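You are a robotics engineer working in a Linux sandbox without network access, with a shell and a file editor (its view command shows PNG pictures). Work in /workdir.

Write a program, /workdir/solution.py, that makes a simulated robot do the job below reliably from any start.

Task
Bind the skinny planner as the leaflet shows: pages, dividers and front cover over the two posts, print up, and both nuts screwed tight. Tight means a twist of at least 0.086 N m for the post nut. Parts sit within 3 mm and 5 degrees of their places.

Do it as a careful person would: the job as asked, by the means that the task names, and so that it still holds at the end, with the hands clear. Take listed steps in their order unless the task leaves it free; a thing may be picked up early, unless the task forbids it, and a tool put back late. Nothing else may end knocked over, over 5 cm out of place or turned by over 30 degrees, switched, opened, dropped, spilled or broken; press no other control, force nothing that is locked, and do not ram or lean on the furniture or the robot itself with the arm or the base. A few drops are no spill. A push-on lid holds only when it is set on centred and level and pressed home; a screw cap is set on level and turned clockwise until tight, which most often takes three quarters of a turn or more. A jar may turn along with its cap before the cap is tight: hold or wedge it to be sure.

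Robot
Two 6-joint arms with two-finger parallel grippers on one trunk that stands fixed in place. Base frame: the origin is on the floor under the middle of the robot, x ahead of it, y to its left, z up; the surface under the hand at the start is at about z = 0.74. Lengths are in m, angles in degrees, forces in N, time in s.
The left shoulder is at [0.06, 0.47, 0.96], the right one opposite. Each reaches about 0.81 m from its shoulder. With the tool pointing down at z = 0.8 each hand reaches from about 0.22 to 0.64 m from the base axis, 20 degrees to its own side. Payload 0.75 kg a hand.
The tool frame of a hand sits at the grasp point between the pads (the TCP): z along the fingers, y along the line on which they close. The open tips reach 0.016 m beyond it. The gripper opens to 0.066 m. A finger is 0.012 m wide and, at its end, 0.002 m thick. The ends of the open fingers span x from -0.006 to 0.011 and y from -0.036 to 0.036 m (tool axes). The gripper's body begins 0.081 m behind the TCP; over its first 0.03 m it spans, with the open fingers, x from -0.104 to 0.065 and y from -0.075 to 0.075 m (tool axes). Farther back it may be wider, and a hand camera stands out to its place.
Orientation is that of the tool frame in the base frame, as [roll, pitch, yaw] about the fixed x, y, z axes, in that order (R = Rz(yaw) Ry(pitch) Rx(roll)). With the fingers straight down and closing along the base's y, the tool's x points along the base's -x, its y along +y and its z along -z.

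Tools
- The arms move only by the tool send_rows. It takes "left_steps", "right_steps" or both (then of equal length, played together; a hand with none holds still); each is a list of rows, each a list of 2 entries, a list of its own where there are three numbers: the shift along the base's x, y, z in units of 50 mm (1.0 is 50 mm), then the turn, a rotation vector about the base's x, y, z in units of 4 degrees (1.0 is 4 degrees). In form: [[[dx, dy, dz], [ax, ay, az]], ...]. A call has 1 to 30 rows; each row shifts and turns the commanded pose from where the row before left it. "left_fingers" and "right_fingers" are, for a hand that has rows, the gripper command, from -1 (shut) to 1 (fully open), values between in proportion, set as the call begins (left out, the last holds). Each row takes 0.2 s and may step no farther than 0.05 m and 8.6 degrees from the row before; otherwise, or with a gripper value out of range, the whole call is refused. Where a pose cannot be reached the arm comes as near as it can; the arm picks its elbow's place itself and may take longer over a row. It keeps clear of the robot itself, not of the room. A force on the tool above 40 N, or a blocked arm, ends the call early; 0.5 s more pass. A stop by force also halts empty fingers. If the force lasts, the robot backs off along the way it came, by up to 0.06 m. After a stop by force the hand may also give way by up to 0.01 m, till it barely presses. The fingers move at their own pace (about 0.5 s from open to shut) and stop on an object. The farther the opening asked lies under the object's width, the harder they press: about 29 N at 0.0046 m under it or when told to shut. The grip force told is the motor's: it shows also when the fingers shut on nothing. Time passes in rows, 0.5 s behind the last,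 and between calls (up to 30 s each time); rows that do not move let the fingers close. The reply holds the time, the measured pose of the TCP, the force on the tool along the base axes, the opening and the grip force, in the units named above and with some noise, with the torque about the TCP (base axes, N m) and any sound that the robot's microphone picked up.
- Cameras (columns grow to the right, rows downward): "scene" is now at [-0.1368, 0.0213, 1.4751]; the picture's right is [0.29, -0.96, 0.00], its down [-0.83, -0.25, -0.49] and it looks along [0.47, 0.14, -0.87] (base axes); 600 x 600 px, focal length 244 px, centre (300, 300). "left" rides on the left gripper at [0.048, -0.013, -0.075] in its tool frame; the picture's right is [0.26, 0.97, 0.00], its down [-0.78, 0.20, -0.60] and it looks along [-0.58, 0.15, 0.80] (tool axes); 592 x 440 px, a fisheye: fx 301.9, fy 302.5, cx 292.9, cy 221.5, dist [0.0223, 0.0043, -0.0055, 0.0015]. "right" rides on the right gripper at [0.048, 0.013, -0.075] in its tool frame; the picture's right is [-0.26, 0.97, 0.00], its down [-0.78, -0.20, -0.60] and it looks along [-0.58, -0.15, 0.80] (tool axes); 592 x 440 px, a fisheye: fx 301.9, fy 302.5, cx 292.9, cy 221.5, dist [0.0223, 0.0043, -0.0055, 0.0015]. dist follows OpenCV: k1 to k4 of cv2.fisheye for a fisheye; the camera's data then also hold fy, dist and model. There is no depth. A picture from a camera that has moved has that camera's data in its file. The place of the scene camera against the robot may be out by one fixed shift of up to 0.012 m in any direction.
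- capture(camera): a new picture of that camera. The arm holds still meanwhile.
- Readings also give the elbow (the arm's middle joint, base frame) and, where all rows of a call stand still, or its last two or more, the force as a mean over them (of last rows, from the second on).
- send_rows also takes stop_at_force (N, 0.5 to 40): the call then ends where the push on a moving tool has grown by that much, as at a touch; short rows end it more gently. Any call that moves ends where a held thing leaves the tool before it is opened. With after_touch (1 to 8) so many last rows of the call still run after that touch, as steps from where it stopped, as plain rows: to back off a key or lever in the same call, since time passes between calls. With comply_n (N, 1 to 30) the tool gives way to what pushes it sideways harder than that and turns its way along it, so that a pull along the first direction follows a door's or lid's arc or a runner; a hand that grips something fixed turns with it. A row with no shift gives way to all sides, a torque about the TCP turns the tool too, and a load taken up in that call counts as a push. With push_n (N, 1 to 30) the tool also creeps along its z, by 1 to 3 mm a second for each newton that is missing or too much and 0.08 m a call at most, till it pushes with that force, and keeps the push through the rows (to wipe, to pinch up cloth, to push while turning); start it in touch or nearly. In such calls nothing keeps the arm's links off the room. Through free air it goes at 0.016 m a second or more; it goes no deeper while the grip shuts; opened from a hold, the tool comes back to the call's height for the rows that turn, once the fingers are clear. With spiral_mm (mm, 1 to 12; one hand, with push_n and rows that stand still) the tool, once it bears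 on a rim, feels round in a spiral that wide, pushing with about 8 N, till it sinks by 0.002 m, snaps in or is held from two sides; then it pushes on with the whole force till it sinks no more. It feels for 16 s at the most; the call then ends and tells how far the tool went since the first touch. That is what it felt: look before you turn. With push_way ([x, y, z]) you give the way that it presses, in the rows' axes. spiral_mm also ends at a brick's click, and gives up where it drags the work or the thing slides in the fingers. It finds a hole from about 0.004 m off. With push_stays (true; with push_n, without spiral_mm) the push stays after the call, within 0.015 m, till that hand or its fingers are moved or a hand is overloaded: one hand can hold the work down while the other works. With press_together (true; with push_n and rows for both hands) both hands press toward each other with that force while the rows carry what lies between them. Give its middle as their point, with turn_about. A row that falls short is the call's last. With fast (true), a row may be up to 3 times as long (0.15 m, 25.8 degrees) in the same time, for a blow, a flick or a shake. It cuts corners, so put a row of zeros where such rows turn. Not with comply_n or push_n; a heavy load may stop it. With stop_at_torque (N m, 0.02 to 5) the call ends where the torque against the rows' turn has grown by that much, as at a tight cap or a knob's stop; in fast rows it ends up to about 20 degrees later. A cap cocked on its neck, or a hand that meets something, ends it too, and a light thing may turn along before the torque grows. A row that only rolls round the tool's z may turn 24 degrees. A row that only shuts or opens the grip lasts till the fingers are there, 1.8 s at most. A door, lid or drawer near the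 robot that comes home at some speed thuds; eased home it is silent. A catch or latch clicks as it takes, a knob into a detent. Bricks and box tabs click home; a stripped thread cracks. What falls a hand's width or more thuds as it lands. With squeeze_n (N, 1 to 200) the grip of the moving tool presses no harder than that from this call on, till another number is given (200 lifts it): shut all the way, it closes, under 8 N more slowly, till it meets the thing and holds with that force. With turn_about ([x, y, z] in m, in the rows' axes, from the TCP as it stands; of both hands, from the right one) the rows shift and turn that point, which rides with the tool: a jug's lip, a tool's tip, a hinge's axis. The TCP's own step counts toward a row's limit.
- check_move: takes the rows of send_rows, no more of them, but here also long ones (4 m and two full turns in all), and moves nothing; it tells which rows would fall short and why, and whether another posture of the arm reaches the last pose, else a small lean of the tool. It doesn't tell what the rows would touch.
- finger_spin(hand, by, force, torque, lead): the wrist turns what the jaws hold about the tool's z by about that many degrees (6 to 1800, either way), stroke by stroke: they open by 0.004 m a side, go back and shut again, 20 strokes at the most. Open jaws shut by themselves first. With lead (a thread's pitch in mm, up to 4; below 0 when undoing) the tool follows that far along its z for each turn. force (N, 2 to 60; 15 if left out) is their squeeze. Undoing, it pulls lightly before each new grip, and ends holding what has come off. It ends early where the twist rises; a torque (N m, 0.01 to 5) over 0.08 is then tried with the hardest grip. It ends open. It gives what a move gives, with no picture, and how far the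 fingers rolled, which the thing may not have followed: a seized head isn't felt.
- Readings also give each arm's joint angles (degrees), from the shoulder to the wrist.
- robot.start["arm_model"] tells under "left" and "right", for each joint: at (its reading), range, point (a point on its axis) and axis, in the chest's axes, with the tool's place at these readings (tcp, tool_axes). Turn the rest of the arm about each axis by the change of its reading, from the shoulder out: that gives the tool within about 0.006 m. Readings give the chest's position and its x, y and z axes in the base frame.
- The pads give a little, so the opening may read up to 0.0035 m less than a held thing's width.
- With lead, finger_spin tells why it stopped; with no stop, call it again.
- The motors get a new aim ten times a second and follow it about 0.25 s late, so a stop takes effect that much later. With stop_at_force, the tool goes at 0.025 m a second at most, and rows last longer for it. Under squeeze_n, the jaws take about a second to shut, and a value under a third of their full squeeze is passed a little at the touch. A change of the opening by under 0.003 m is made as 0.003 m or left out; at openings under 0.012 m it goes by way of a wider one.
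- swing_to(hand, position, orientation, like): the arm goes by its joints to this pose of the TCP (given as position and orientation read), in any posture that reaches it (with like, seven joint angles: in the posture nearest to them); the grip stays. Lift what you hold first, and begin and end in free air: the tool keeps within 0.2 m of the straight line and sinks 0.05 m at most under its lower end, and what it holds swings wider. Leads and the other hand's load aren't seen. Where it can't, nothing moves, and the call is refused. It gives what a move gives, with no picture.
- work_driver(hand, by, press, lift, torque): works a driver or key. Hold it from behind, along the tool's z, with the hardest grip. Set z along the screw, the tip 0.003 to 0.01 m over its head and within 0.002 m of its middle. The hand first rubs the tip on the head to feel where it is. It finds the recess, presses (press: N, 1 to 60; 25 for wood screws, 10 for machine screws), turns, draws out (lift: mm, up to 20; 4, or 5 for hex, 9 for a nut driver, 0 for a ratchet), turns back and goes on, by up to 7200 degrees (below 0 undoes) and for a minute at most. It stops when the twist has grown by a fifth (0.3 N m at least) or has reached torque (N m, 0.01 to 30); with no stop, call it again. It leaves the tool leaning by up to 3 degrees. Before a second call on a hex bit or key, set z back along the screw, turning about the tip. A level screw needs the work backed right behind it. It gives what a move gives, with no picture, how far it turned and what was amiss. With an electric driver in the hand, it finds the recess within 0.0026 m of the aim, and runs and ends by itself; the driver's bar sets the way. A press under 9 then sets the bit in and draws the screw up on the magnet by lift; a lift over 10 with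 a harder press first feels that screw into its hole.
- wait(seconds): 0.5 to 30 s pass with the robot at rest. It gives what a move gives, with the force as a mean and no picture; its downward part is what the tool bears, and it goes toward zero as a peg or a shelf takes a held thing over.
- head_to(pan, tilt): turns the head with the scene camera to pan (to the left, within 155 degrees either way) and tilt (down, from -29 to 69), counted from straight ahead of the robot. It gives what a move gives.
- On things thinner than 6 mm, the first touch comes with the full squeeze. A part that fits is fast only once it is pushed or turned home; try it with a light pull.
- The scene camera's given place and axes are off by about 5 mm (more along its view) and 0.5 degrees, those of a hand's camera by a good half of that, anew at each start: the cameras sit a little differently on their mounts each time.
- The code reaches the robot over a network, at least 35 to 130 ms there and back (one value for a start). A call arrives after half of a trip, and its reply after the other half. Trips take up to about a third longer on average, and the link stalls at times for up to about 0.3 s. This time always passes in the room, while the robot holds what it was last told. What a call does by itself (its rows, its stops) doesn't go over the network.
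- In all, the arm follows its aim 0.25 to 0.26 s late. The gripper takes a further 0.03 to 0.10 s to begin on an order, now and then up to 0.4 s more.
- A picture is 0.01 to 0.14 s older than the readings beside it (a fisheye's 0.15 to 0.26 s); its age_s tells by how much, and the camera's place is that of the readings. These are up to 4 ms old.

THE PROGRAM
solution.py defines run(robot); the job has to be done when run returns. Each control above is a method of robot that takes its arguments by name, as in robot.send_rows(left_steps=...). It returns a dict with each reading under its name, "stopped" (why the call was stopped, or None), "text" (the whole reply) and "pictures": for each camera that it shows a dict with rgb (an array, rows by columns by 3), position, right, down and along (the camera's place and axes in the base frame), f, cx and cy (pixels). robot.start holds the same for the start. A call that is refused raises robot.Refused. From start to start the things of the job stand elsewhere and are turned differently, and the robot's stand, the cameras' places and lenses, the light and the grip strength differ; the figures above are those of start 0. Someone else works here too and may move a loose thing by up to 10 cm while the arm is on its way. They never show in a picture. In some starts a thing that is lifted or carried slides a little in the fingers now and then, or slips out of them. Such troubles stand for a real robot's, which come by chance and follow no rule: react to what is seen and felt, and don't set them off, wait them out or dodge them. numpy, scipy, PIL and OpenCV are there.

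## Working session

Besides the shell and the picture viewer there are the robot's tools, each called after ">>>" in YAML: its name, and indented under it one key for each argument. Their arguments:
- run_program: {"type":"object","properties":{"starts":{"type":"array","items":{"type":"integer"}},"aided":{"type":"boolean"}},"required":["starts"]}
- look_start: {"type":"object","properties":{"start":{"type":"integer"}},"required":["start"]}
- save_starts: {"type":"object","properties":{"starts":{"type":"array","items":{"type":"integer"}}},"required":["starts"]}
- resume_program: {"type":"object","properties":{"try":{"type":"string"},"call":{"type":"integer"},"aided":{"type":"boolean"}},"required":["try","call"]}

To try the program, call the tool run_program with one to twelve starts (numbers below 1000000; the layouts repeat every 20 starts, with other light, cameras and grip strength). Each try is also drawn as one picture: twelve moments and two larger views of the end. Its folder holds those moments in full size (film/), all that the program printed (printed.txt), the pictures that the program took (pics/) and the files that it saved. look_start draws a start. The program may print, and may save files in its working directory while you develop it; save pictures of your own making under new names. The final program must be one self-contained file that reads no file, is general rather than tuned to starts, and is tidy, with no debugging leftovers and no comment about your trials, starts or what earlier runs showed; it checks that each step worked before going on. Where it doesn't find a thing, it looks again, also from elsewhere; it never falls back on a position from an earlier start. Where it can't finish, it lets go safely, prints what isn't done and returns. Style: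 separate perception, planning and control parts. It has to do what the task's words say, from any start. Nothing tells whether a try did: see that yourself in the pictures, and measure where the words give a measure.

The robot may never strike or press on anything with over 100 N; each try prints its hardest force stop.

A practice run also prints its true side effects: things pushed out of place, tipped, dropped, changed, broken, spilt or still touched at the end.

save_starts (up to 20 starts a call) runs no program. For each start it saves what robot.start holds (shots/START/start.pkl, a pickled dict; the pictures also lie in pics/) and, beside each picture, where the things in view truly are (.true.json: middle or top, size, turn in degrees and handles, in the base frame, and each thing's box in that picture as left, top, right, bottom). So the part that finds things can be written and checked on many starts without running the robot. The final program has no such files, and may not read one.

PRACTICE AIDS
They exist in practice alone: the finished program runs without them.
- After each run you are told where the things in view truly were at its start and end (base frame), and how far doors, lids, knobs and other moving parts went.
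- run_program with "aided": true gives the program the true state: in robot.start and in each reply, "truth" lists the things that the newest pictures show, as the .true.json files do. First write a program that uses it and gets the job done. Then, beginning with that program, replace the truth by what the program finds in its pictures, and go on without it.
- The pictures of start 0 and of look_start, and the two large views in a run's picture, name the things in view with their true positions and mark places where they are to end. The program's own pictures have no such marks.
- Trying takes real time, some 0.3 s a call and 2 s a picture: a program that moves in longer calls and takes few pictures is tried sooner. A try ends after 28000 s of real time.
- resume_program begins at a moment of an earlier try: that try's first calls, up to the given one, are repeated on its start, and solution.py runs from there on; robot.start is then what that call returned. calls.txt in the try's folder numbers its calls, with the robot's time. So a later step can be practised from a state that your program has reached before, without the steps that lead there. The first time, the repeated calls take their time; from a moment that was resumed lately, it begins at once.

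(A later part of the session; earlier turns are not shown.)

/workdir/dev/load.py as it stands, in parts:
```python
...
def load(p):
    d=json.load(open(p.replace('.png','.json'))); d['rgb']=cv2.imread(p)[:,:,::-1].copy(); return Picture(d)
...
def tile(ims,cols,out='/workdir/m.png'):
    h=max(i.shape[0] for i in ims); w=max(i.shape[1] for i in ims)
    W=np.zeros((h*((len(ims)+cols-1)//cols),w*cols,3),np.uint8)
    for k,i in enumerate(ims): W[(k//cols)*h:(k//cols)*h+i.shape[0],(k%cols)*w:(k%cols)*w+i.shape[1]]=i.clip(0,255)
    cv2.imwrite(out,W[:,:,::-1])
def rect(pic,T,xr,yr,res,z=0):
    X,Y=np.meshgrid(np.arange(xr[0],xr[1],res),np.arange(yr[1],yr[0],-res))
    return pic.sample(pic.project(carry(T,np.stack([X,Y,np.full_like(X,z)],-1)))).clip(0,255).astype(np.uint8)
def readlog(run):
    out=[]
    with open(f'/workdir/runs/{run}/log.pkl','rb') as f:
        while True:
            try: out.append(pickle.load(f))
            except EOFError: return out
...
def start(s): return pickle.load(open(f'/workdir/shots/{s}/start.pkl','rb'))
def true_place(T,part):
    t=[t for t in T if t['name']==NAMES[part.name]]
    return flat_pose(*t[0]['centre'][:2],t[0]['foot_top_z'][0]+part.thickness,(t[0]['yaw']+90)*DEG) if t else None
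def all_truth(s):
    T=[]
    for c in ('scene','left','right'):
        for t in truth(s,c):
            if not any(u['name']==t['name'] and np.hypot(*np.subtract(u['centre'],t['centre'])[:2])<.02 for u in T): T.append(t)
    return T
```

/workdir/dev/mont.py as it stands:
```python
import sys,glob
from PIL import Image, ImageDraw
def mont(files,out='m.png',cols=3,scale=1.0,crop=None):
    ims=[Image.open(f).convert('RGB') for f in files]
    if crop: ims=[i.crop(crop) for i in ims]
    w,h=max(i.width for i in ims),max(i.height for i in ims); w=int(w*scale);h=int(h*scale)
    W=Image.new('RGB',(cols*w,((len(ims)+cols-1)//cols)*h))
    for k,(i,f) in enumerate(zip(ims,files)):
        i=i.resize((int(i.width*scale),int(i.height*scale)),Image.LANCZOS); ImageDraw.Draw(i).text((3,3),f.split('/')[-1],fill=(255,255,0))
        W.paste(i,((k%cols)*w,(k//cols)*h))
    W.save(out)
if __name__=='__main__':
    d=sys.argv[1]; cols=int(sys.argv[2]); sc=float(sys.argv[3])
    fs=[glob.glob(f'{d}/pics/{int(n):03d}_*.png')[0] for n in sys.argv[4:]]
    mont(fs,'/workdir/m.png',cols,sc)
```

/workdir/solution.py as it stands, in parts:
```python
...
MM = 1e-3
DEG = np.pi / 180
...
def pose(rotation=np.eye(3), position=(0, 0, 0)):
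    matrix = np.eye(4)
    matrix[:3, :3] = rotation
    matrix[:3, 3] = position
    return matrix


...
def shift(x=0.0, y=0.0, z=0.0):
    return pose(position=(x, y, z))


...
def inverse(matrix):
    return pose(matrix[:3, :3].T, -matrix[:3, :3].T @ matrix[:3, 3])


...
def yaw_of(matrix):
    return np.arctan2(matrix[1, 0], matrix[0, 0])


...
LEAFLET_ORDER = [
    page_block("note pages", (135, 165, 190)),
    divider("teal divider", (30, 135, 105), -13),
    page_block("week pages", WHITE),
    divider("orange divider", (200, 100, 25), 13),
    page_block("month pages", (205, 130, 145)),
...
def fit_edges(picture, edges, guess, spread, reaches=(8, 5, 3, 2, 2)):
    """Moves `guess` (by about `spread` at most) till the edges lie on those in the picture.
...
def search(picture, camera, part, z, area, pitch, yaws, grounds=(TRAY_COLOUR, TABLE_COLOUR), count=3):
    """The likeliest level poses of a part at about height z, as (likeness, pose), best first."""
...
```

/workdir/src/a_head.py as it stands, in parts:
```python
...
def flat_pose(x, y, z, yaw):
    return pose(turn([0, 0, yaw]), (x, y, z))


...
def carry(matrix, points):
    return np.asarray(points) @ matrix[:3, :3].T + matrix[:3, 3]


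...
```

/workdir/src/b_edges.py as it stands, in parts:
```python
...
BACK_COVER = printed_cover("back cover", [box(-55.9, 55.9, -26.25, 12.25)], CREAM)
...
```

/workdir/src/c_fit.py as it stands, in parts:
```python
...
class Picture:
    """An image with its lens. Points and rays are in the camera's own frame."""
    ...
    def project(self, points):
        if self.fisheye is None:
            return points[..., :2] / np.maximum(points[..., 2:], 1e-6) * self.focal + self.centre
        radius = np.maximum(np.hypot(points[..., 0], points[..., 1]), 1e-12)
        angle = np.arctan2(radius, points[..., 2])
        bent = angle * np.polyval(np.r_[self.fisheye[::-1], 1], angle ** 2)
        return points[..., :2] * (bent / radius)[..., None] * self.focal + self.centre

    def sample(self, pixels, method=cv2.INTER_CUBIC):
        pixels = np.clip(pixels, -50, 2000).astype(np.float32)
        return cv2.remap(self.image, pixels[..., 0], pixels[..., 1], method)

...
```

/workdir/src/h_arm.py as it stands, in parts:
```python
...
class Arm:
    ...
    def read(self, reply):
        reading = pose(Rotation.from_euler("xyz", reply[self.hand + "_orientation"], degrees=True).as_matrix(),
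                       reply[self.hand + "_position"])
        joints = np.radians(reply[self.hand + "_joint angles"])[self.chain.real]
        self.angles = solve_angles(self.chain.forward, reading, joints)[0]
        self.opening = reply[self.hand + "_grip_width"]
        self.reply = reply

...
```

```bash
cd /workdir && cat > dev/an12.py <<'E'
exec(open('dev/load.py').read())
for run in ['012_start8','013_start8','014_start8','014_start28','015_start8','015_start28','015_start48','015_start68']:
    try: log=readlog(run)
    except Exception as e: print(run,e); continue
    print('==',run,'grip',max(r.get('left_gripper_force',0) for _,_,r in log if isinstance(r,dict))); last={}
    for name,k,r in log:
        if not isinstance(r,dict): continue
        for t in r.get('truth',[]):
            if 'tray' in t['name'] or 'week' in t['name'] or 'orange' in t['name']:
                v=(t['centre'],t['yaw'])
                if last.get(t['name'])!=v: print('  ',t['name'],v); last[t['name']]=v
E
python dev/an12.py; for r in 015_start8 015_start48 015_start68; do echo $r; grep -E "^(turn 2[1-9]|press)" runs/$r/printed.txt | tail -11 | cut -c1-200; done; tail -25 runs/012_start8/printed.txt | cut -c1-220
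```

```text
== 012_start8 grip 19.5
   week page block ([0.354, 0.405, 0.76], -89.0)
   orange tab divider ([0.362, 0.074, 0.759], -94.0)
   cover tray ([0.335, -0.01, 0.749], -94.0)
   page tray ([0.338, 0.491, 0.749], -89.0)
   week page block ([0.353, 0.406, 0.76], -90.0)
   page tray ([0.338, 0.492, 0.749], -90.0)
013_start8 [Errno 2] No such file or directory: '/workdir/runs/013_start8/log.pkl'
== 014_start8 grip 33.6
   week page block ([0.354, 0.405, 0.76], -89.0)
   orange tab divider ([0.362, 0.074, 0.759], -94.0)
   cover tray ([0.335, -0.01, 0.749], -94.0)
   page tray ([0.338, 0.491, 0.749], -89.0)
== 014_start28 grip 33.7
   week page block ([0.353, 0.405, 0.76], -89.0)
   orange tab divider ([0.362, 0.074, 0.759], -94.0)
   cover tray ([0.335, -0.01, 0.749], -94.0)
   page tray ([0.338, 0.491, 0.749], -89.0)
== 015_start8 grip 33.7
   week page block ([0.354, 0.405, 0.76], -89.0)
   orange tab divider ([0.362, 0.074, 0.759], -94.0)
   cover tray ([0.335, -0.01, 0.749], -94.0)
   page tray ([0.338, 0.491, 0.749], -89.0)
== 015_start28 grip 33.8
   week page block ([0.353, 0.405, 0.76], -89.0)
   orange tab divider ([0.362, 0.074, 0.759], -94.0)
   cover tray ([0.335, -0.01, 0.749], -94.0)
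   page tray ([0.338, 0.491, 0.749], -89.0)
   week page block ([0.354, 0.414, 0.76], -91.0)
   page tray ([0.34, 0.501, 0.749], -91.0)
== 015_start48 grip 33.6
   week page block ([0.354, 0.405, 0.76], -89.0)
   orange tab divider ([0.362, 0.074, 0.759], -94.0)
   page tray ([0.338, 0.491, 0.749], -89.0)
   cover tray ([0.335, -0.01, 0.749], -94.0)
== 015_start68 grip 26.8
   week page block ([0.353, 0.405, 0.76], -89.0)
   orange tab divider ([0.362, 0.074, 0.759], -94.0)
   cover tray ([0.335, -0.01, 0.749], -94.0)
   page tray ([0.338, 0.491, 0.749], -89.0)
015_start8
turn 2123 118 tq0.06 t=152 [-3.7  1.2 -7.3  0.2  0.7] F [-1.43, 0.45, 14.02] Tz 0.19 w 0.0134 j6 14.6 [([0.347, 0.259, 0.757], -76.0, 0), ([0.308, 0.268, 0.772], -34.0, 0)]
press 12  t=159 [-3.4  0.8 -7.1 -0.1  0. ] F [-0.53, 0.52, 9.87] Tz -0.08 w 0.0136 j6 133.0 
turn 2153 30 tq0.06 t=163 [-3.1  0.9 -7.1 -0.1  0.1] F [0.1, -1.1, 1.0] Tz -0.32 w 0.0136 j6 103.0 stopped in row 7 ([([0.347, 0.259, 0.757], -76.0, 0), ([0.307, 0.268, 0.772], -63.0, 0)]
press 13  t=169 [ 2.2 -1.5 -7.4 -0.5 -1.6] F [-1.24, 1.24, 12.33] Tz 0.03 w 0.0136 j6 135.5 
turn 2254 101 tq0.09 t=178 [-3.8 -3.7 -9.9 -1.3 -0.6] F [0.6, -0.7, 1.7] Tz -0.22 w 0.0136 j6 34.2 stopped in row 21 [([0.317, 0.225, 0.758], -134.0, 1), ([0.305, 0.264, 0.772], -127.0, 1)]
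press 12  t=184 [-1.2  0.5 -8.7  0.6 -0.4] F [-1.17, 2.09, 13.67] Tz -0.05 w 0.0136 j6 136.0 
turn 2267 12 tq0.09 t=186 [-1.1 -0.3 -9.5  0.5 -0.3] F [1.1, -0.1, 2.1] Tz -0.28 w 0.0136 j6 123.5 stopped in row 4 ([([0.318, 0.224, 0.757], -140.0, 0), ([0.309, 0.264, 0.772], -133.0, 0)]
press 10  t=192 [ -0.7  -0.5 -10.3  -0.8  -0.7] F [5.32, -3.46, 6.04] Tz -0.18 w 0.0136 j6 134.2 
turn 2381 115 tq0.12 t=203 [ -5.7   3.7 -11.1  -2.1   1.5] F [-1.2, 1.9, 1.8] Tz -0.18 w 0.0136 j6 19.3 stopped in row 24 [([0.258, 0.271, 0.757], 119.0, 0), ([0.299, 0.273, 0.772], 126.0, 0)]
press 13  t=210 [-3.   0.8 -8.6  0.9 -0.1] F [-0.96, 1.52, 11.22] Tz -0.09 w 0.0139 j6 136.2 
turn 2452 71 tq0.15 t=216 [ -4.5   0.3 -10.4  -0.1  -0.1] F [0.1, 0.6, -0.1] Tz -0.25 w 0.0128 j6 65.3 stopped in row 15 [([0.271, 0.28, 0.757], 103.0, 0), ([0.311, 0.271, 0.772], 111.0, 0)]
015_start48
turn 2128 119 tq0.06 t=142 [-1.6  0.  -7.5  0.  -0.1] F [-1.01, 0.49, 11.1] Tz 0.03 w 0.0137 j6 14.5 [([0.348, 0.261, 0.757], -74.0, 0), ([0.308, 0.268, 0.772], -35.0, 0)]
press 13  t=148 [-1.3 -1.  -7.3 -0.3 -0.4] F [1.13, -0.79, 11.09] Tz -0.05 w 0.0137 j6 133.5 
turn 2154 26 tq0.06 t=152 [-1.6 -0.9 -7.4 -0.4 -0.3] F [2.4, -1.1, 0.3] Tz -0.31 w 0.0137 j6 107.4 stopped in row 6 ([([0.348, 0.261, 0.757], -74.0, 0), ([0.308, 0.268, 0.772], -62.0, 0)]
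press 13  t=159 [ 1.5 -2.1 -9.4 -0.5 -1.4] F [0.59, 0.46, 15.36] Tz 0.08 w 0.0137 j6 135.7 
turn 2276 122 tq0.09 t=170 [ -4.9  -2.7 -14.3  -1.4  -0.3] F [-4.48, 0.18, 9.23] Tz 0.17 w 0.0137 j6 13.2 [([0.315, 0.228, 0.757], -136.0, 0), ([0.303, 0.266, 0.772], -129.0, 0)]
press 10  t=176 [ -1.   -0.1 -12.9   0.   -0.7] F [4.22, -2.03, 4.77] Tz -0.18 w 0.0137 j6 135.6 
turn 2310 34 tq0.09 t=180 [ -3.3  -1.3 -13.7  -0.6  -0.3] F [1.4, -0.8, 3.4] Tz -0.13 w 0.0137 j6 101.7 stopped in row 8 ([([0.299, 0.226, 0.757], -163.0, 0), ([0.306, 0.266, 0.772], -155.0, 0)]
press 14  t=186 [ -2.7   0.2 -12.    0.1  -0.5] F [1.58, -0.31, 9.18] Tz -0.12 w 0.0137 j6 135.9 
turn 2433 122 tq0.12 t=198 [ -7.3   4.2 -13.8  -2.2   1.4] F [-4.11, 2.76, 8.46] Tz 0.17 w 0.0137 j6 13.5 [([0.26, 0.279, 0.757], 110.0, 0), ([0.3, 0.273, 0.772], 117.0, 0)]
press 15  t=204 [-1.3  0.6 -9.9 -0.1 -0.4] F [2.12, -0.28, 10.23] Tz -0.06 w 0.0137 j6 135.6 
turn 2554 122 tq0.15 t=214 [ -7.5   2.7 -12.4  -2.5   0.9] F [0.0, -0.6, 3.5] Tz 0.03 w 0.0129 j6 13.9 stopped in row 25 [([0.287, 0.305, 0.757], 56.0, 0), ([0.307, 0.27, 0.772], 64.0, 0)]
015_start68
turn 2129 119 tq0.06 t=149 [-2.6  2.  -8.8 -0.1  0.4] F [-2.35, 2.02, 8.52] Tz 0.18 w 0.0137 j6 13.3 [([0.346, 0.261, 0.757], -79.0, 0), ([0.307, 0.272, 0.772], -34.0, 0)]
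press 14  t=155 [-1.4  2.  -8.7 -0.2 -0.1] F [1.44, 0.04, 9.53] Tz -0.04 w 0.0137 j6 132.9 
turn 2164 36 tq0.06 t=159 [-2.   1.6 -9.1 -0.3  0.1] F [0.5, -0.8, 1.8] Tz -0.21 w 0.0137 j6 97.3 stopped in row 9 ([([0.347, 0.261, 0.757], -79.0, 0), ([0.308, 0.273, 0.772], -70.0, 0)]
press 15  t=166 [  0.1  -1.  -11.8  -0.5  -0.8] F [-0.87, 0.73, 17.55] Tz -0.03 w 0.0137 j6 134.7 
turn 2178 14 tq0.09 t=168 [ -0.4  -1.9 -13.   -0.7  -0.7] F [2.9, -1.5, 1.2] Tz -0.29 w 0.0136 j6 120.9 stopped in row 4 ([([0.348, 0.257, 0.757], -82.0, 0), ([0.309, 0.27, 0.772], -74.0, 0)]
press 11  t=174 [ -1.8  -0.7 -13.2  -0.4  -0.2] F [1.72, -1.11, 5.29] Tz -0.09 w 0.0138 j6 133.3 
turn 2290 112 tq0.09 t=183 [ -5.7   1.1 -13.9  -1.5   0.9] F [2.5, -0.9, 1.8] Tz -0.29 w 0.0136 j6 21.2 stopped in row 23 [([0.285, 0.236, 0.757], 178.0, 0), ([0.305, 0.271, 0.772], -174.0, 0)]
press 14  t=190 [ -3.5   2.  -12.    0.9   0.4] F [-2.16, 2.78, 8.68] Tz -0.03 w 0.0139 j6 135.6 
turn 2412 122 tq0.12 t=201 [ -4.7   1.8 -15.5  -0.7   0.5] F [2.73, -2.97, 6.48] Tz 0.22 w 0.0138 j6 14.0 [([0.263, 0.277, 0.757], 112.0, 0), ([0.303, 0.273, 0.772], 120.0, 0)]
press 16  t=207 [ -1.6   2.2 -11.    0.5   0.2] F [-1.33, 3.33, 11.75] Tz -0.05 w 0.0137 j6 135.3 
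turn 2458 47 tq0.15 t=212 [ -2.5   2.  -12.1   0.3   0.4] F [1.9, -1.6, 3.5] Tz -0.22 w 0.0127 j6 88.7 stopped in row 10 [([0.273, 0.293, 0.757], 94.0, 0), ([0.31, 0.277, 0.772], 102.0, 0)]
      torque [-0.01, -0.06, 0.15] j6 -135.7 lag -0.72
       [('back cover', [0.342, 0.251, 0.757], -89.0, 0), ('post nut', [0.306, 0.269, 0.772], -154.0, 0)]
eased      t=139.3 err [-3.99  1.99 -5.41  0.94  0.09 90.89] F [4.8, -3.6, -0.8] w 0.0139 17.2  []
open       t=141.1 err [-3.79  1.8  -5.41  0.94  0.09 90.89] F [0.2, 1.1, 0.3] w 0.026 0.1  []
back       t=144.5 err [-3.94  0.3  -5.03  0.07  0.61  0.07] F [5.9, -4.7, -4.6] w 0.026 0.0  []
regrip     t=146.1 err [-4.75  0.54 -4.85  0.04  0.8   0.57] F [3.8, -2.9, 0.7] w 0.0139 18.5  []
turn 8     t=150.6 err [-4.11  1.91 -5.92  0.99  0.19 91.48] F [-3.2, 1.9, 4.7] w 0.0121 19.5  []
      torque [-0.15, -0.16, 0.16] j6 -135.1 lag -1.39
       [('back cover', [0.277, 0.302, 0.757], 62.0, 0), ('post nut', [0.3, 0.269, 0.772], -21.0, 0)]
eased      t=151.8 err [-3.89  2.8  -5.71  1.02  0.02 90.98] F [2.0, -1.7, 0.4] w 0.0121 19.2  []
open       t=153.2 err [-2.81  1.98 -4.9   0.62  0.05 90.99] F [6.6, -4.7, -4.4] w 0.026 0.0  []
back       t=156.6 err [-3.52  1.53 -4.52  0.27  0.63  0.18] F [3.4, -3.6, -2.6] w 0.026 0.1  []
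regrip     t=158.2 err [-4.04  1.16 -4.45  0.14  0.81  0.68] F [1.3, -0.3, -0.4] w 0.0141 17.8  []
again 0    t=162.0 err [ -5.01   2.48  -6.16   0.44   1.23 -18.43] F [-4.1, 1.5, 5.9] w 0.0139 17.5  []
      torque [-0.12, -0.21, 0.21] j6 114.6 lag -1.11
       [('back cover', [0.282, 0.303, 0.757], 61.0, 0), ('post nut', [0.305, 0.269, 0.772], -22.0, 0)]
again 1    t=168.6 err [ -4.85   2.    -7.08  -0.01   1.33 -38.75] F [-0.6, -0.9, 5.3] w 0.0141 18.2  []
      torque [0.11, 0.07, 0.08] j6 93.9 lag -0.41
       [('back cover', [0.286, 0.305, 0.757], 54.0, 0), ('post nut', [0.304, 0.268, 0.772], -29.0, 0)]
again 2    t=174.3 err [ -4.75   1.28  -7.27  -0.23   1.28 -58.54] F [0.6, -1.7, 2.4] w 0.0141 17.2  []
      torque [0.02, -0.05, 0.14] j6 74.3 lag -0.74
       [('back cover', [0.286, 0.304, 0.757], 52.0, 0), ('post nut', [0.303, 0.267, 0.772], -31.0, 0)]
open       t=176.8 err [ -3.71   0.76  -4.54  -0.18   0.83 -59.12] F [5.7, -5.7, -5.9] w 0.026 0.1  []
      torque [0.13, 0.07, 0.07] j6 73.9 lag -0.35
       [('back cover', [0.286, 0.304, 0.757], 52.0, 0), ('post nut', [0.303, 0.267, 0.772], -31.0, 0)]
```

```bash
cd /workdir && cat dev/x4.py
python - <<'E'
exec(open('dev/load.py').read())
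ims=[]
for s,c in [(0,'right'),(8,'right'),(19,'left'),(17,'left'),(5,'right'),(11,'left')]:
    ims.append(Picture(start(s)['pictures'][c]).image)
tile(ims,3)
E
```

```text
import json
NUT_OUT=circle_edges(0,0,7.5,0,60,wall=10*MM)
def precise(arm,goal,tol=.6*MM,ztol=1*MM):
    q=arm.model.reach(goal)
    for k in range(10):
        arm.run_up(q,[1,.6,.4][min(k,2)]); e=difference(arm.tool,goal); print('   precise',k,e*U)
        if np.linalg.norm(e[:2])<tol and abs(e[2])<ztol: break
def held_nut(arm,grip):
    pic=arm.look(); C=arm.model.camera_in_tool()
    f=fit_edges(pic,NUT_OUT,inverse(C)@inverse(grip),[1*MM,.3*MM,1*MM,1e-3,2*DEG,1e-4],(6,4,3,2,2))
    g=inverse(C@f.pose); print('   held nut %.2f %.2f'%(f.support,f.visible),show(grip@DOWN),show(g@DOWN)); return g
def tell(arm,ref,tag):
    report(arm,ref,tag); print('      torque',arm.reply['left_wrist_torque'],'j6 %.1f lag %.2f'%(arm.angles[5]/DEG,(arm.aim-arm.angles)[5]/DEG))
    r=arm.robot.capture(camera='left'); print('      ',[(t['name'],t['centre'],t['yaw'],t['tilt']) for t in r.get('truth',[]) if ('nut' in t['name'] and t['centre'][1]>.1) or 'back' in t['name']])
def run(robot):
    st=pickle.load(open('/workdir/shots/8/start.pkl','rb'))
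    st['truth']=json.load(open('/workdir/shots/8/pics/000_scene.true.json'))['things']
    robot.start=st
    L=Arm(robot,'left'); r=robot.wait(seconds=.5); L.read(r); L.aim=L.angles.copy()
    L.model.errors,L.model.mount,_,P,_,_=pickle.load(open('/workdir/runs/009_start8/state.pkl','rb'))
    place=flat_pose(.2596,.4018,.756,0); grip=shift(0,0,TIP_DEPTH-.0075)@DOWN
    L.grip(.04); travel(L,place@shift(0,0,.02)@grip,z=.80)
    precise(L,place@grip); grip=inverse(place)@L.tool
    L.grip(0,20); report(L,place@grip,'shut'); grip[1,3]=0
    L.move(at_z(L.tool,.80),pace=.01)
    at=P@shift(*POSTS[0])@shift(0,0,.010); at=flat_pose(*at[:3,3],90*DEG)
    travel(L,at@shift(0,.07,.012)@grip,z=.80,rest=3); grip=held_nut(L,grip)
    set_on(L,at,grip,np.array([[0,0,-.010]]),4*MM,tol=.35*MM); tell(L,at@grip,'set')
    pickle.dump((L.aim,grip,at),open('state.pkl','wb'))
    for k in range(3):
        aim=L.aim.copy()
        L.send([aim-np.eye(6)[5]*15*DEG*s for s in (1,2,3,4,5,6,6,6)]); tell(L,at@grip,'turn')
    L.grip(.03); tell(L,at@grip,'open')
```

View /workdir/m.png

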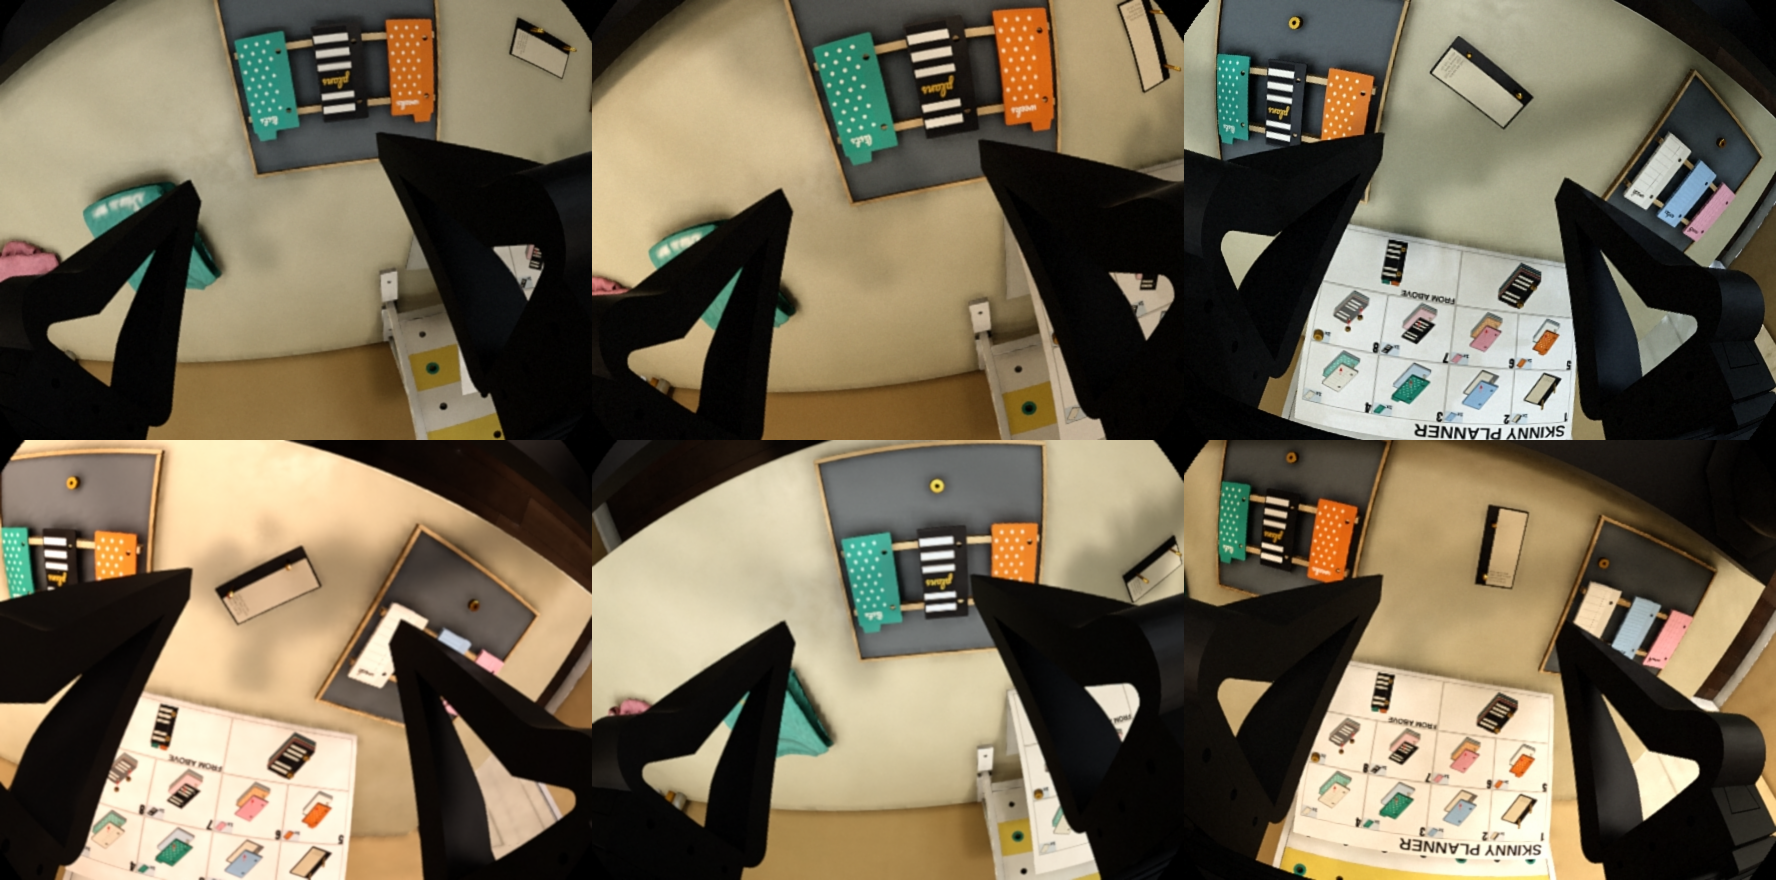

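```bash
cd /workdir && grep -rl "check_move" runs/*/calls.txt dev | head; grep -h -i "meet\|check" runs/*/printed.txt | cut -c1-400 | head -8; grep -n "check_move" -A3 runs/*/solution.py | head -20; ls runs/015_start28/pics | head -12; cat > dev/an13.py <<'E'
exec(open('dev/load.py').read())
ims=[]
for s,c in [(5,'right'),(12,'right')]:
    pic=Picture(start(s)['pictures'][c]); T=all_truth(s); part=LEAFLET_ORDER[5]
    P=true_place(T,part)
    g=search(pic,pic.pose,part,.761,(P[0,3]-.12,P[0,3]+.12,P[1,3]-.12,P[1,3]+.12),.002,yaw_of(P)+np.arange(-8,9,2)*DEG,count=1)[0][1]
    f=fit_edges(pic,part.edges,inverse(pic.pose)@g,[5*MM]*3+[3*DEG]*3,(8,5,3,2,2)); print(f.support)
    im=rect(pic,f.pose@shift(-.015,0,-.003),(-.16,.16),(-.15,.15),.0004)
    for v in (-.14,.14): cv2.line(im,(int((v+.16)/.0004),0),(int((v+.16)/.0004),60),(255,0,0),1)
    for v in (-.13,.13): cv2.line(im,(0,int((v+.15)/.0004)),(90,int((v+.15)/.0004)),(255,0,0),1)
    ims.append(im)
tile(ims,2)
E
python dev/an13.py
```

```text
runs/003_start0/calls.txt
runs/003_start0/solution.py:47:            print(p, robot.check_move(right_steps=g.rows('right',p,down(0),n=1))['text'][:600])
runs/003_start0/solution.py-48-    r=g.move('left',[c[0],c[1],0.90],down(yaw)); print(r['text'])
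runs/003_start0/solution.py-49-    r=g.snap('left','h90'); print(r['text'], list(r))
runs/003_start0/solution.py-50-    for z in (0.85,0.82,0.80):
000_left.json
000_left.png
000_right.json
000_right.png
000_scene.json
000_scene.png
002_left.json
002_left.png
004_left.json
004_left.png
006_left.json
006_left.png
0.906392694063927
0.954337899543379
```

View /workdir/m.png

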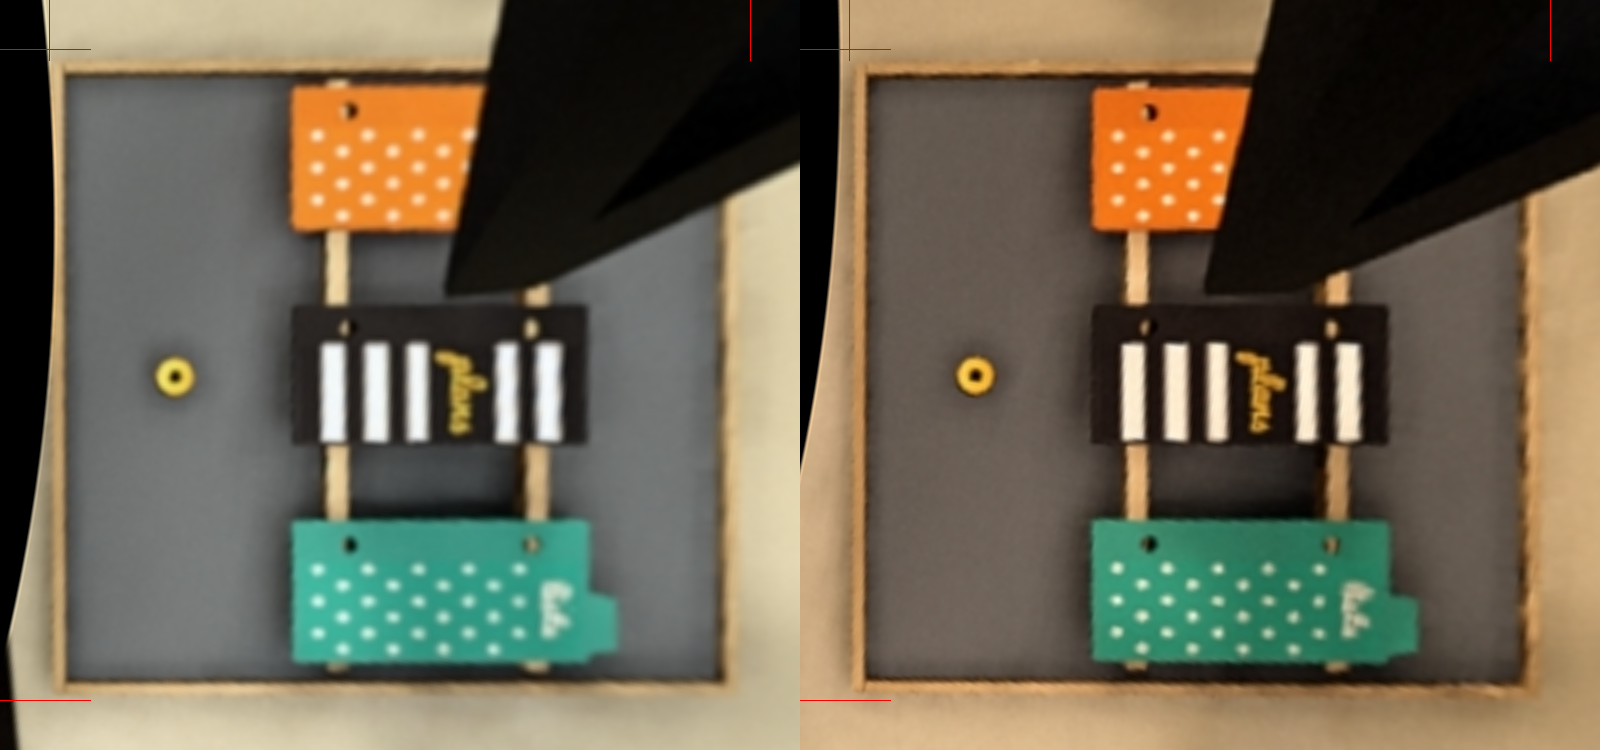

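```bash
cd /workdir && ls runs/009_start8/pics/*.png | wc -l; python dev/mont.py runs/009_start8 4 0.8 $(ls runs/009_start8/pics/*_left.png | sed 's/.*pics\/\([0-9]*\)_.*/\1/' | head -24 | tail -20 | head -16); cat runs/003_start0/printed.txt | cut -c1-700 | head -30
```

```text
30
/workdir/runs/003_start0 ['.link', 'solution.py', 'printed.txt', 'pics'] ['Refused', 'start']
<class 'list'> [{'name': 'back cover', 'centre': [0.342, 0.254, 0.757], 'size': [0.056, 0.117, 0.035], 'yaw': -20.0, 'tilt': 0, 'foot_top_z': [0.74, 0.775]}, {'name': 'note page block', 'centre': [0.325, 0.515, 0.76], 'size': [0.056, 0.117, 0.005], 'yaw': -92.0, 'tilt': 0, 'foot_top_z': [0.758, 0.763]}, {'name': '
(0.342, 0.254, 0.8) right hand would fall short: row 1 (row 1: the arm is stretched; short by 0.263 m and 1.0 degrees; no clear posture reaches the last pose from here)
(0.3, 0.1, 0.8) right hand would fall short: row 1 (row 1: joint 2 at its end (1 is at the shoulder); short by 0.016 m and 0.0 degrees; no clear posture reaches the last pose from here; it does with the tool turned by [30.0, 0.0, 0.0] degrees about the base axes)
(0.3, 0.05, 0.8) every row is in reach
(0.4, 0.0, 0.8) every row is in reach
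t=3.1 left cmd [0.342 0.254 0.9  ] err mm [ 2.6 -0.1  3.1] deg [ 1.3 -0.3 -0.3] F [4.9, -1.8, 1.8] w 0.066 None [] 4.0s
time: 3.1
left_position: [0.3446, 0.2539, 0.9031]
left_orientation: [179.8, 1.3, -110.3]
left_wrist_force: [4.9, -1.8, 1.8]
left_wrist_torque: [-0.05, 0.12, -0.03]
left_grip_width: 0.066
left_gripper_force: 0.0
left_joint angles: [37.9, 7.5, 0.0, 111.9, -1.3, 61.3, 108.1]
left_elbow: [0.1369, 0.41, 1.25]
right_position: [0.3347, -0.1107, 1.0423]
right_orientation: [-179.0, -0.9, -179.7]
right_wrist_force: [-2.0, -2.3, -1.4]
right_wrist_torque: [0.01, -0.11, -0.02]
right_grip_width: 0.066
right_gripper_force: 0.1
right_joint angles: [52.5, 19.7, 0.0, 66.5, 0.1, 95.1, 52.2]
right_elbow: [0.156, -0.345, 1.222]
left joints allow a turn about the tool's z of: [280.0, -60.0]
chest position: [0.0, 0.0001, 0.9601]
chest axes: [[1.0, 0.0, 0.0], [0.0, 1.0, 0.0], [0.0, 0.0, 1.0]]
head pan, tilt: [16.9, 60.8]
snap 0 h90 left 1.8s
taken ['stopped', 'text', 'taken', 'truth', 'pictures']
```

View /workdir/m.png

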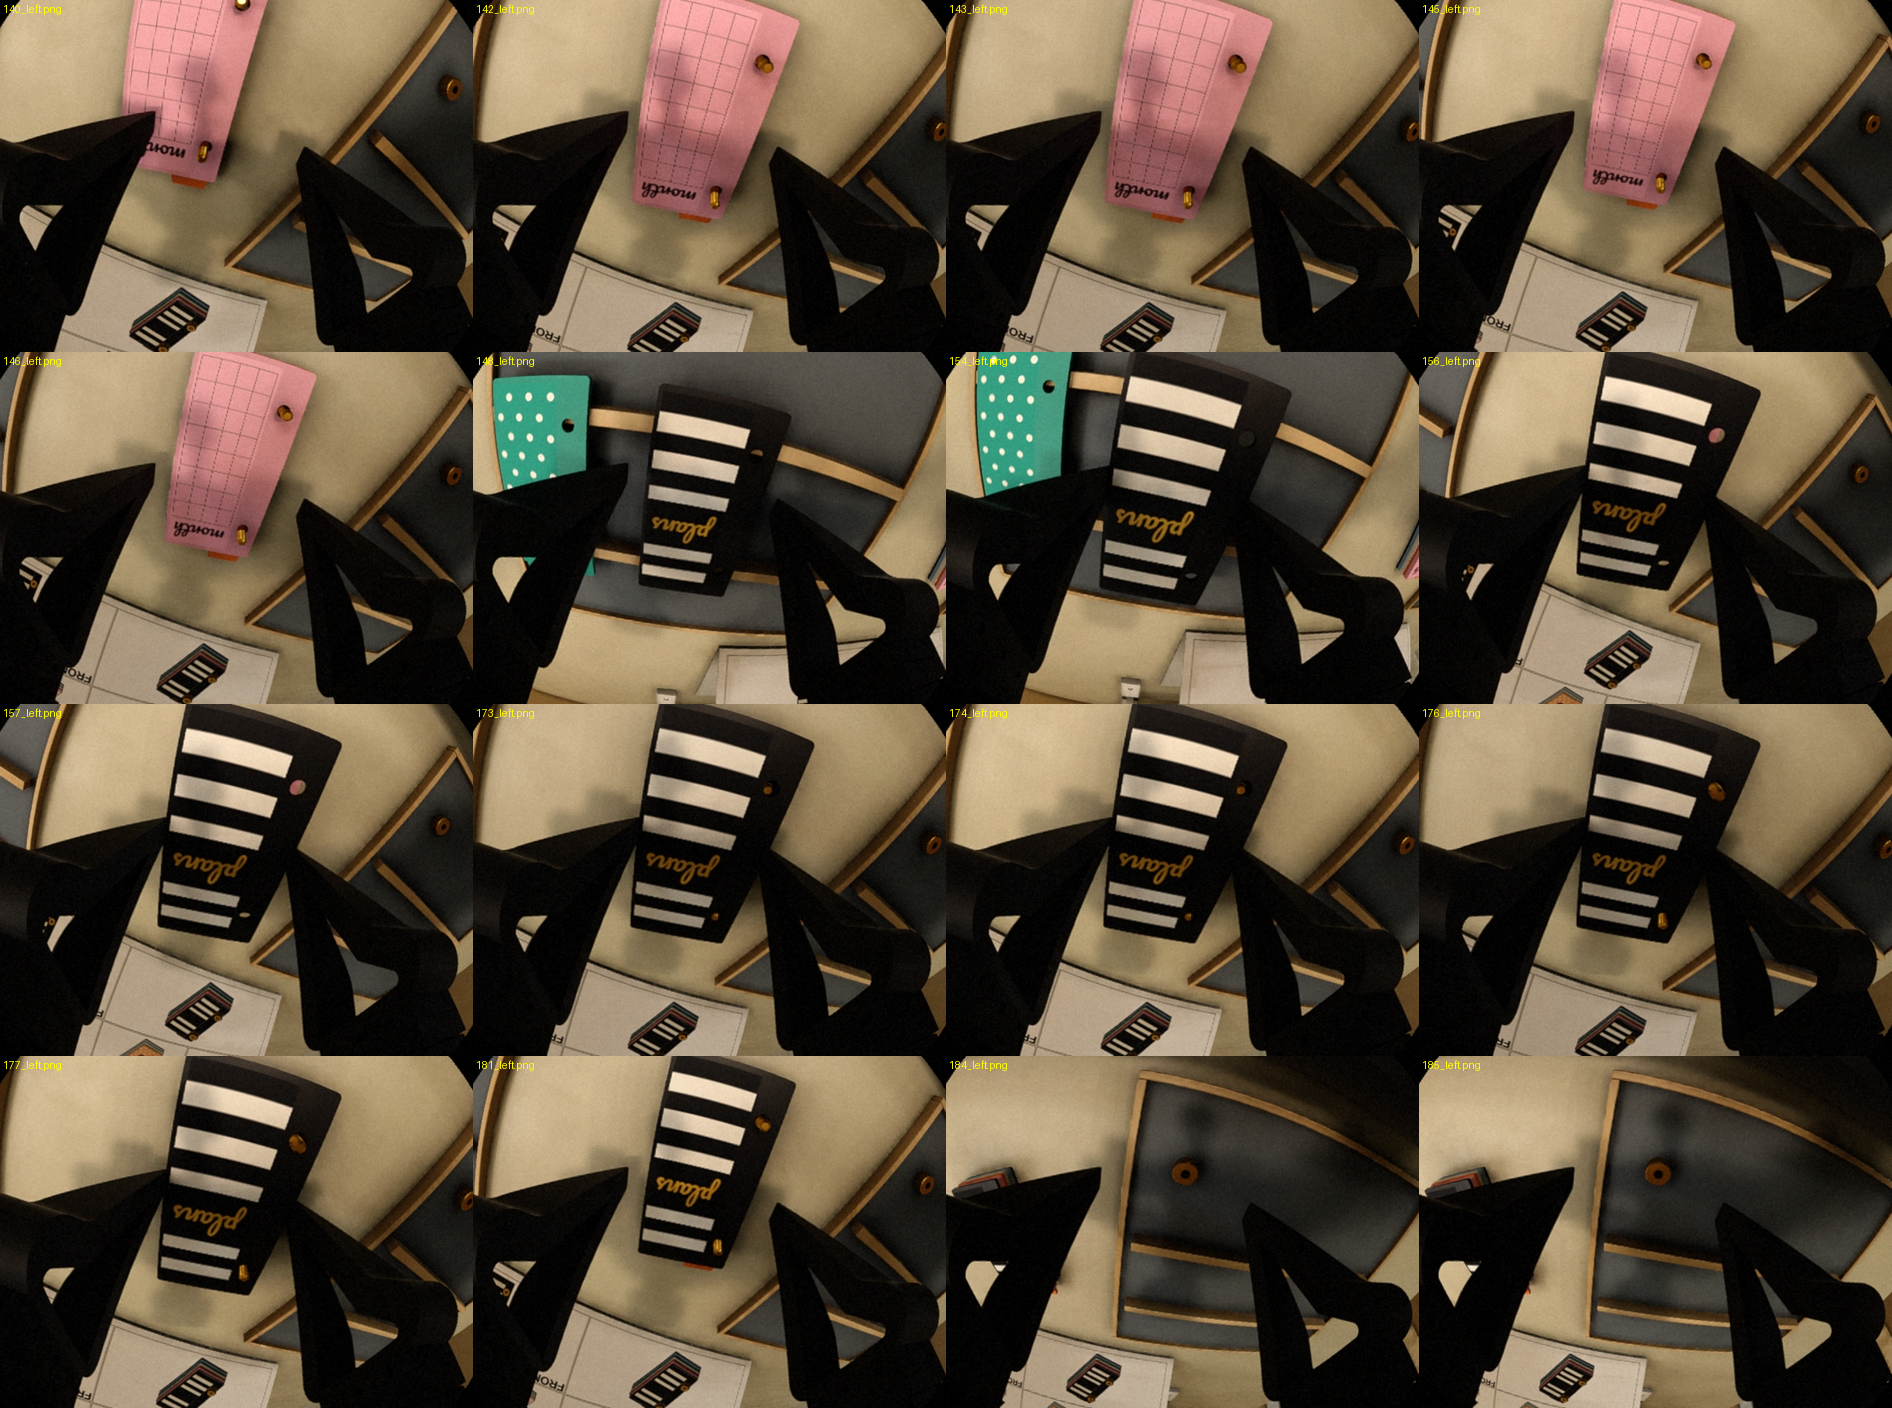

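```bash
cd /workdir && cat > dev/an14.py <<'E'
exec(open('dev/load.py').read())
import glob
T=all_truth(8)
def TP(n): t=[t for t in T if t['name']==n][0]; return flat_pose(*t['centre'][:2],0,(t['yaw']+90)*DEG)
PT=TP('page tray'); CT=TP('cover tray')
def section(pic,cam,tray,x,y0,y1):
    Y,Z=np.meshgrid(np.arange(y0,y1,.00005),np.arange(.765,.735,-.00005))
    im=pic.sample(pic.project(carry(inverse(cam)@tray,np.stack([np.full_like(Y,x),Y,Z],-1)))).clip(0,255).astype(np.uint8).copy()
    for z in (.74,.746,.75,.758): cv2.line(im,(0,int((.765-z)/.00005)),(600,int((.765-z)/.00005)),(0,255,0),1)
    for y in (-.13,-.125,.125,.13): cv2.line(im,(int((y-y0)/.00005),0),(int((y-y0)/.00005),600),(0,255,255),1)
    print('cam in tray',carry(inverse(tray),cam[:3,3])*1e3)
    return im
def locate(pic,part,P):
    best=None
    for _,g in search(pic,pic.pose,part,P[2,3],(P[0,3]-.12,P[0,3]+.12,P[1,3]-.12,P[1,3]+.12),.002,yaw_of(P)+np.arange(-8,9,2)*DEG,count=1):
        f=fit_edges(pic,part.edges,inverse(pic.pose)@g,[5*MM]*3+[3*DEG]*3,(12,8,5,3,2,2)); print(f.support)
    return P@inverse(f.pose)
ims=[]
for n in ('002','004'):
    pic=load(f'runs/015_start28/pics/{n}_left.png'); cam=locate(pic,BACK_COVER,true_place(T,BACK_COVER))
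    ims.append(section(pic,cam,PT,carry(inverse(PT),cam[:3,3])[0],-.145,-.115))
pic=load('runs/009_start8/pics/148_left.png'); cam=locate(pic,LEAFLET_ORDER[5],true_place(T,LEAFLET_ORDER[5]))
ims.append(section(pic,cam,CT,.0,.115,.145))
fs=sorted(glob.glob('runs/008_start8/pics/*_left.png')); print([f[-12:-9] for f in fs])
for f in fs[1:]:
    pic=load(f); p=pic.pose[:3,3]
    if p[1]>.38 and p[2]>.87 and len(ims)<6:
        try:
            cam=locate(pic,LEAFLET_ORDER[2],true_place(T,LEAFLET_ORDER[2])); print(f); ims.append(section(pic,cam,PT,-.06,-.145,-.115))
        except Exception as e: print(e)
tile(ims,3)
E
python dev/an14.py
```

```text
0.9887005649717514
cam in tray [ -57.7  -297.15  892.7 ]
0.7766497461928934
cam in tray [   1.66 -216.14  873.76]
0.9269406392694064
cam in tray [-48.59 -12.25 861.82]
['000', '004', '005', '007', '008', '010', '011', '014', '015', '021', '022', '037', '038', '041', '046', '048', '054', '055', '068', '069', '071', '076', '077', '080', '086', '087', '096', '098', '099', '104', '105', '107', '113', '122', '123', '125', '126', '131', '133', '134', '140', '141']
1.0
runs/008_start8/pics/014_left.png
cam in tray [ -39.78 -105.51  877.96]
1.0
runs/008_start8/pics/015_left.png
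cam in tray [ -39.83 -105.56  877.9 ]
0.7391304347826086
runs/008_start8/pics/021_left.png
cam in tray [ -3.06  -2.86 881.89]
```

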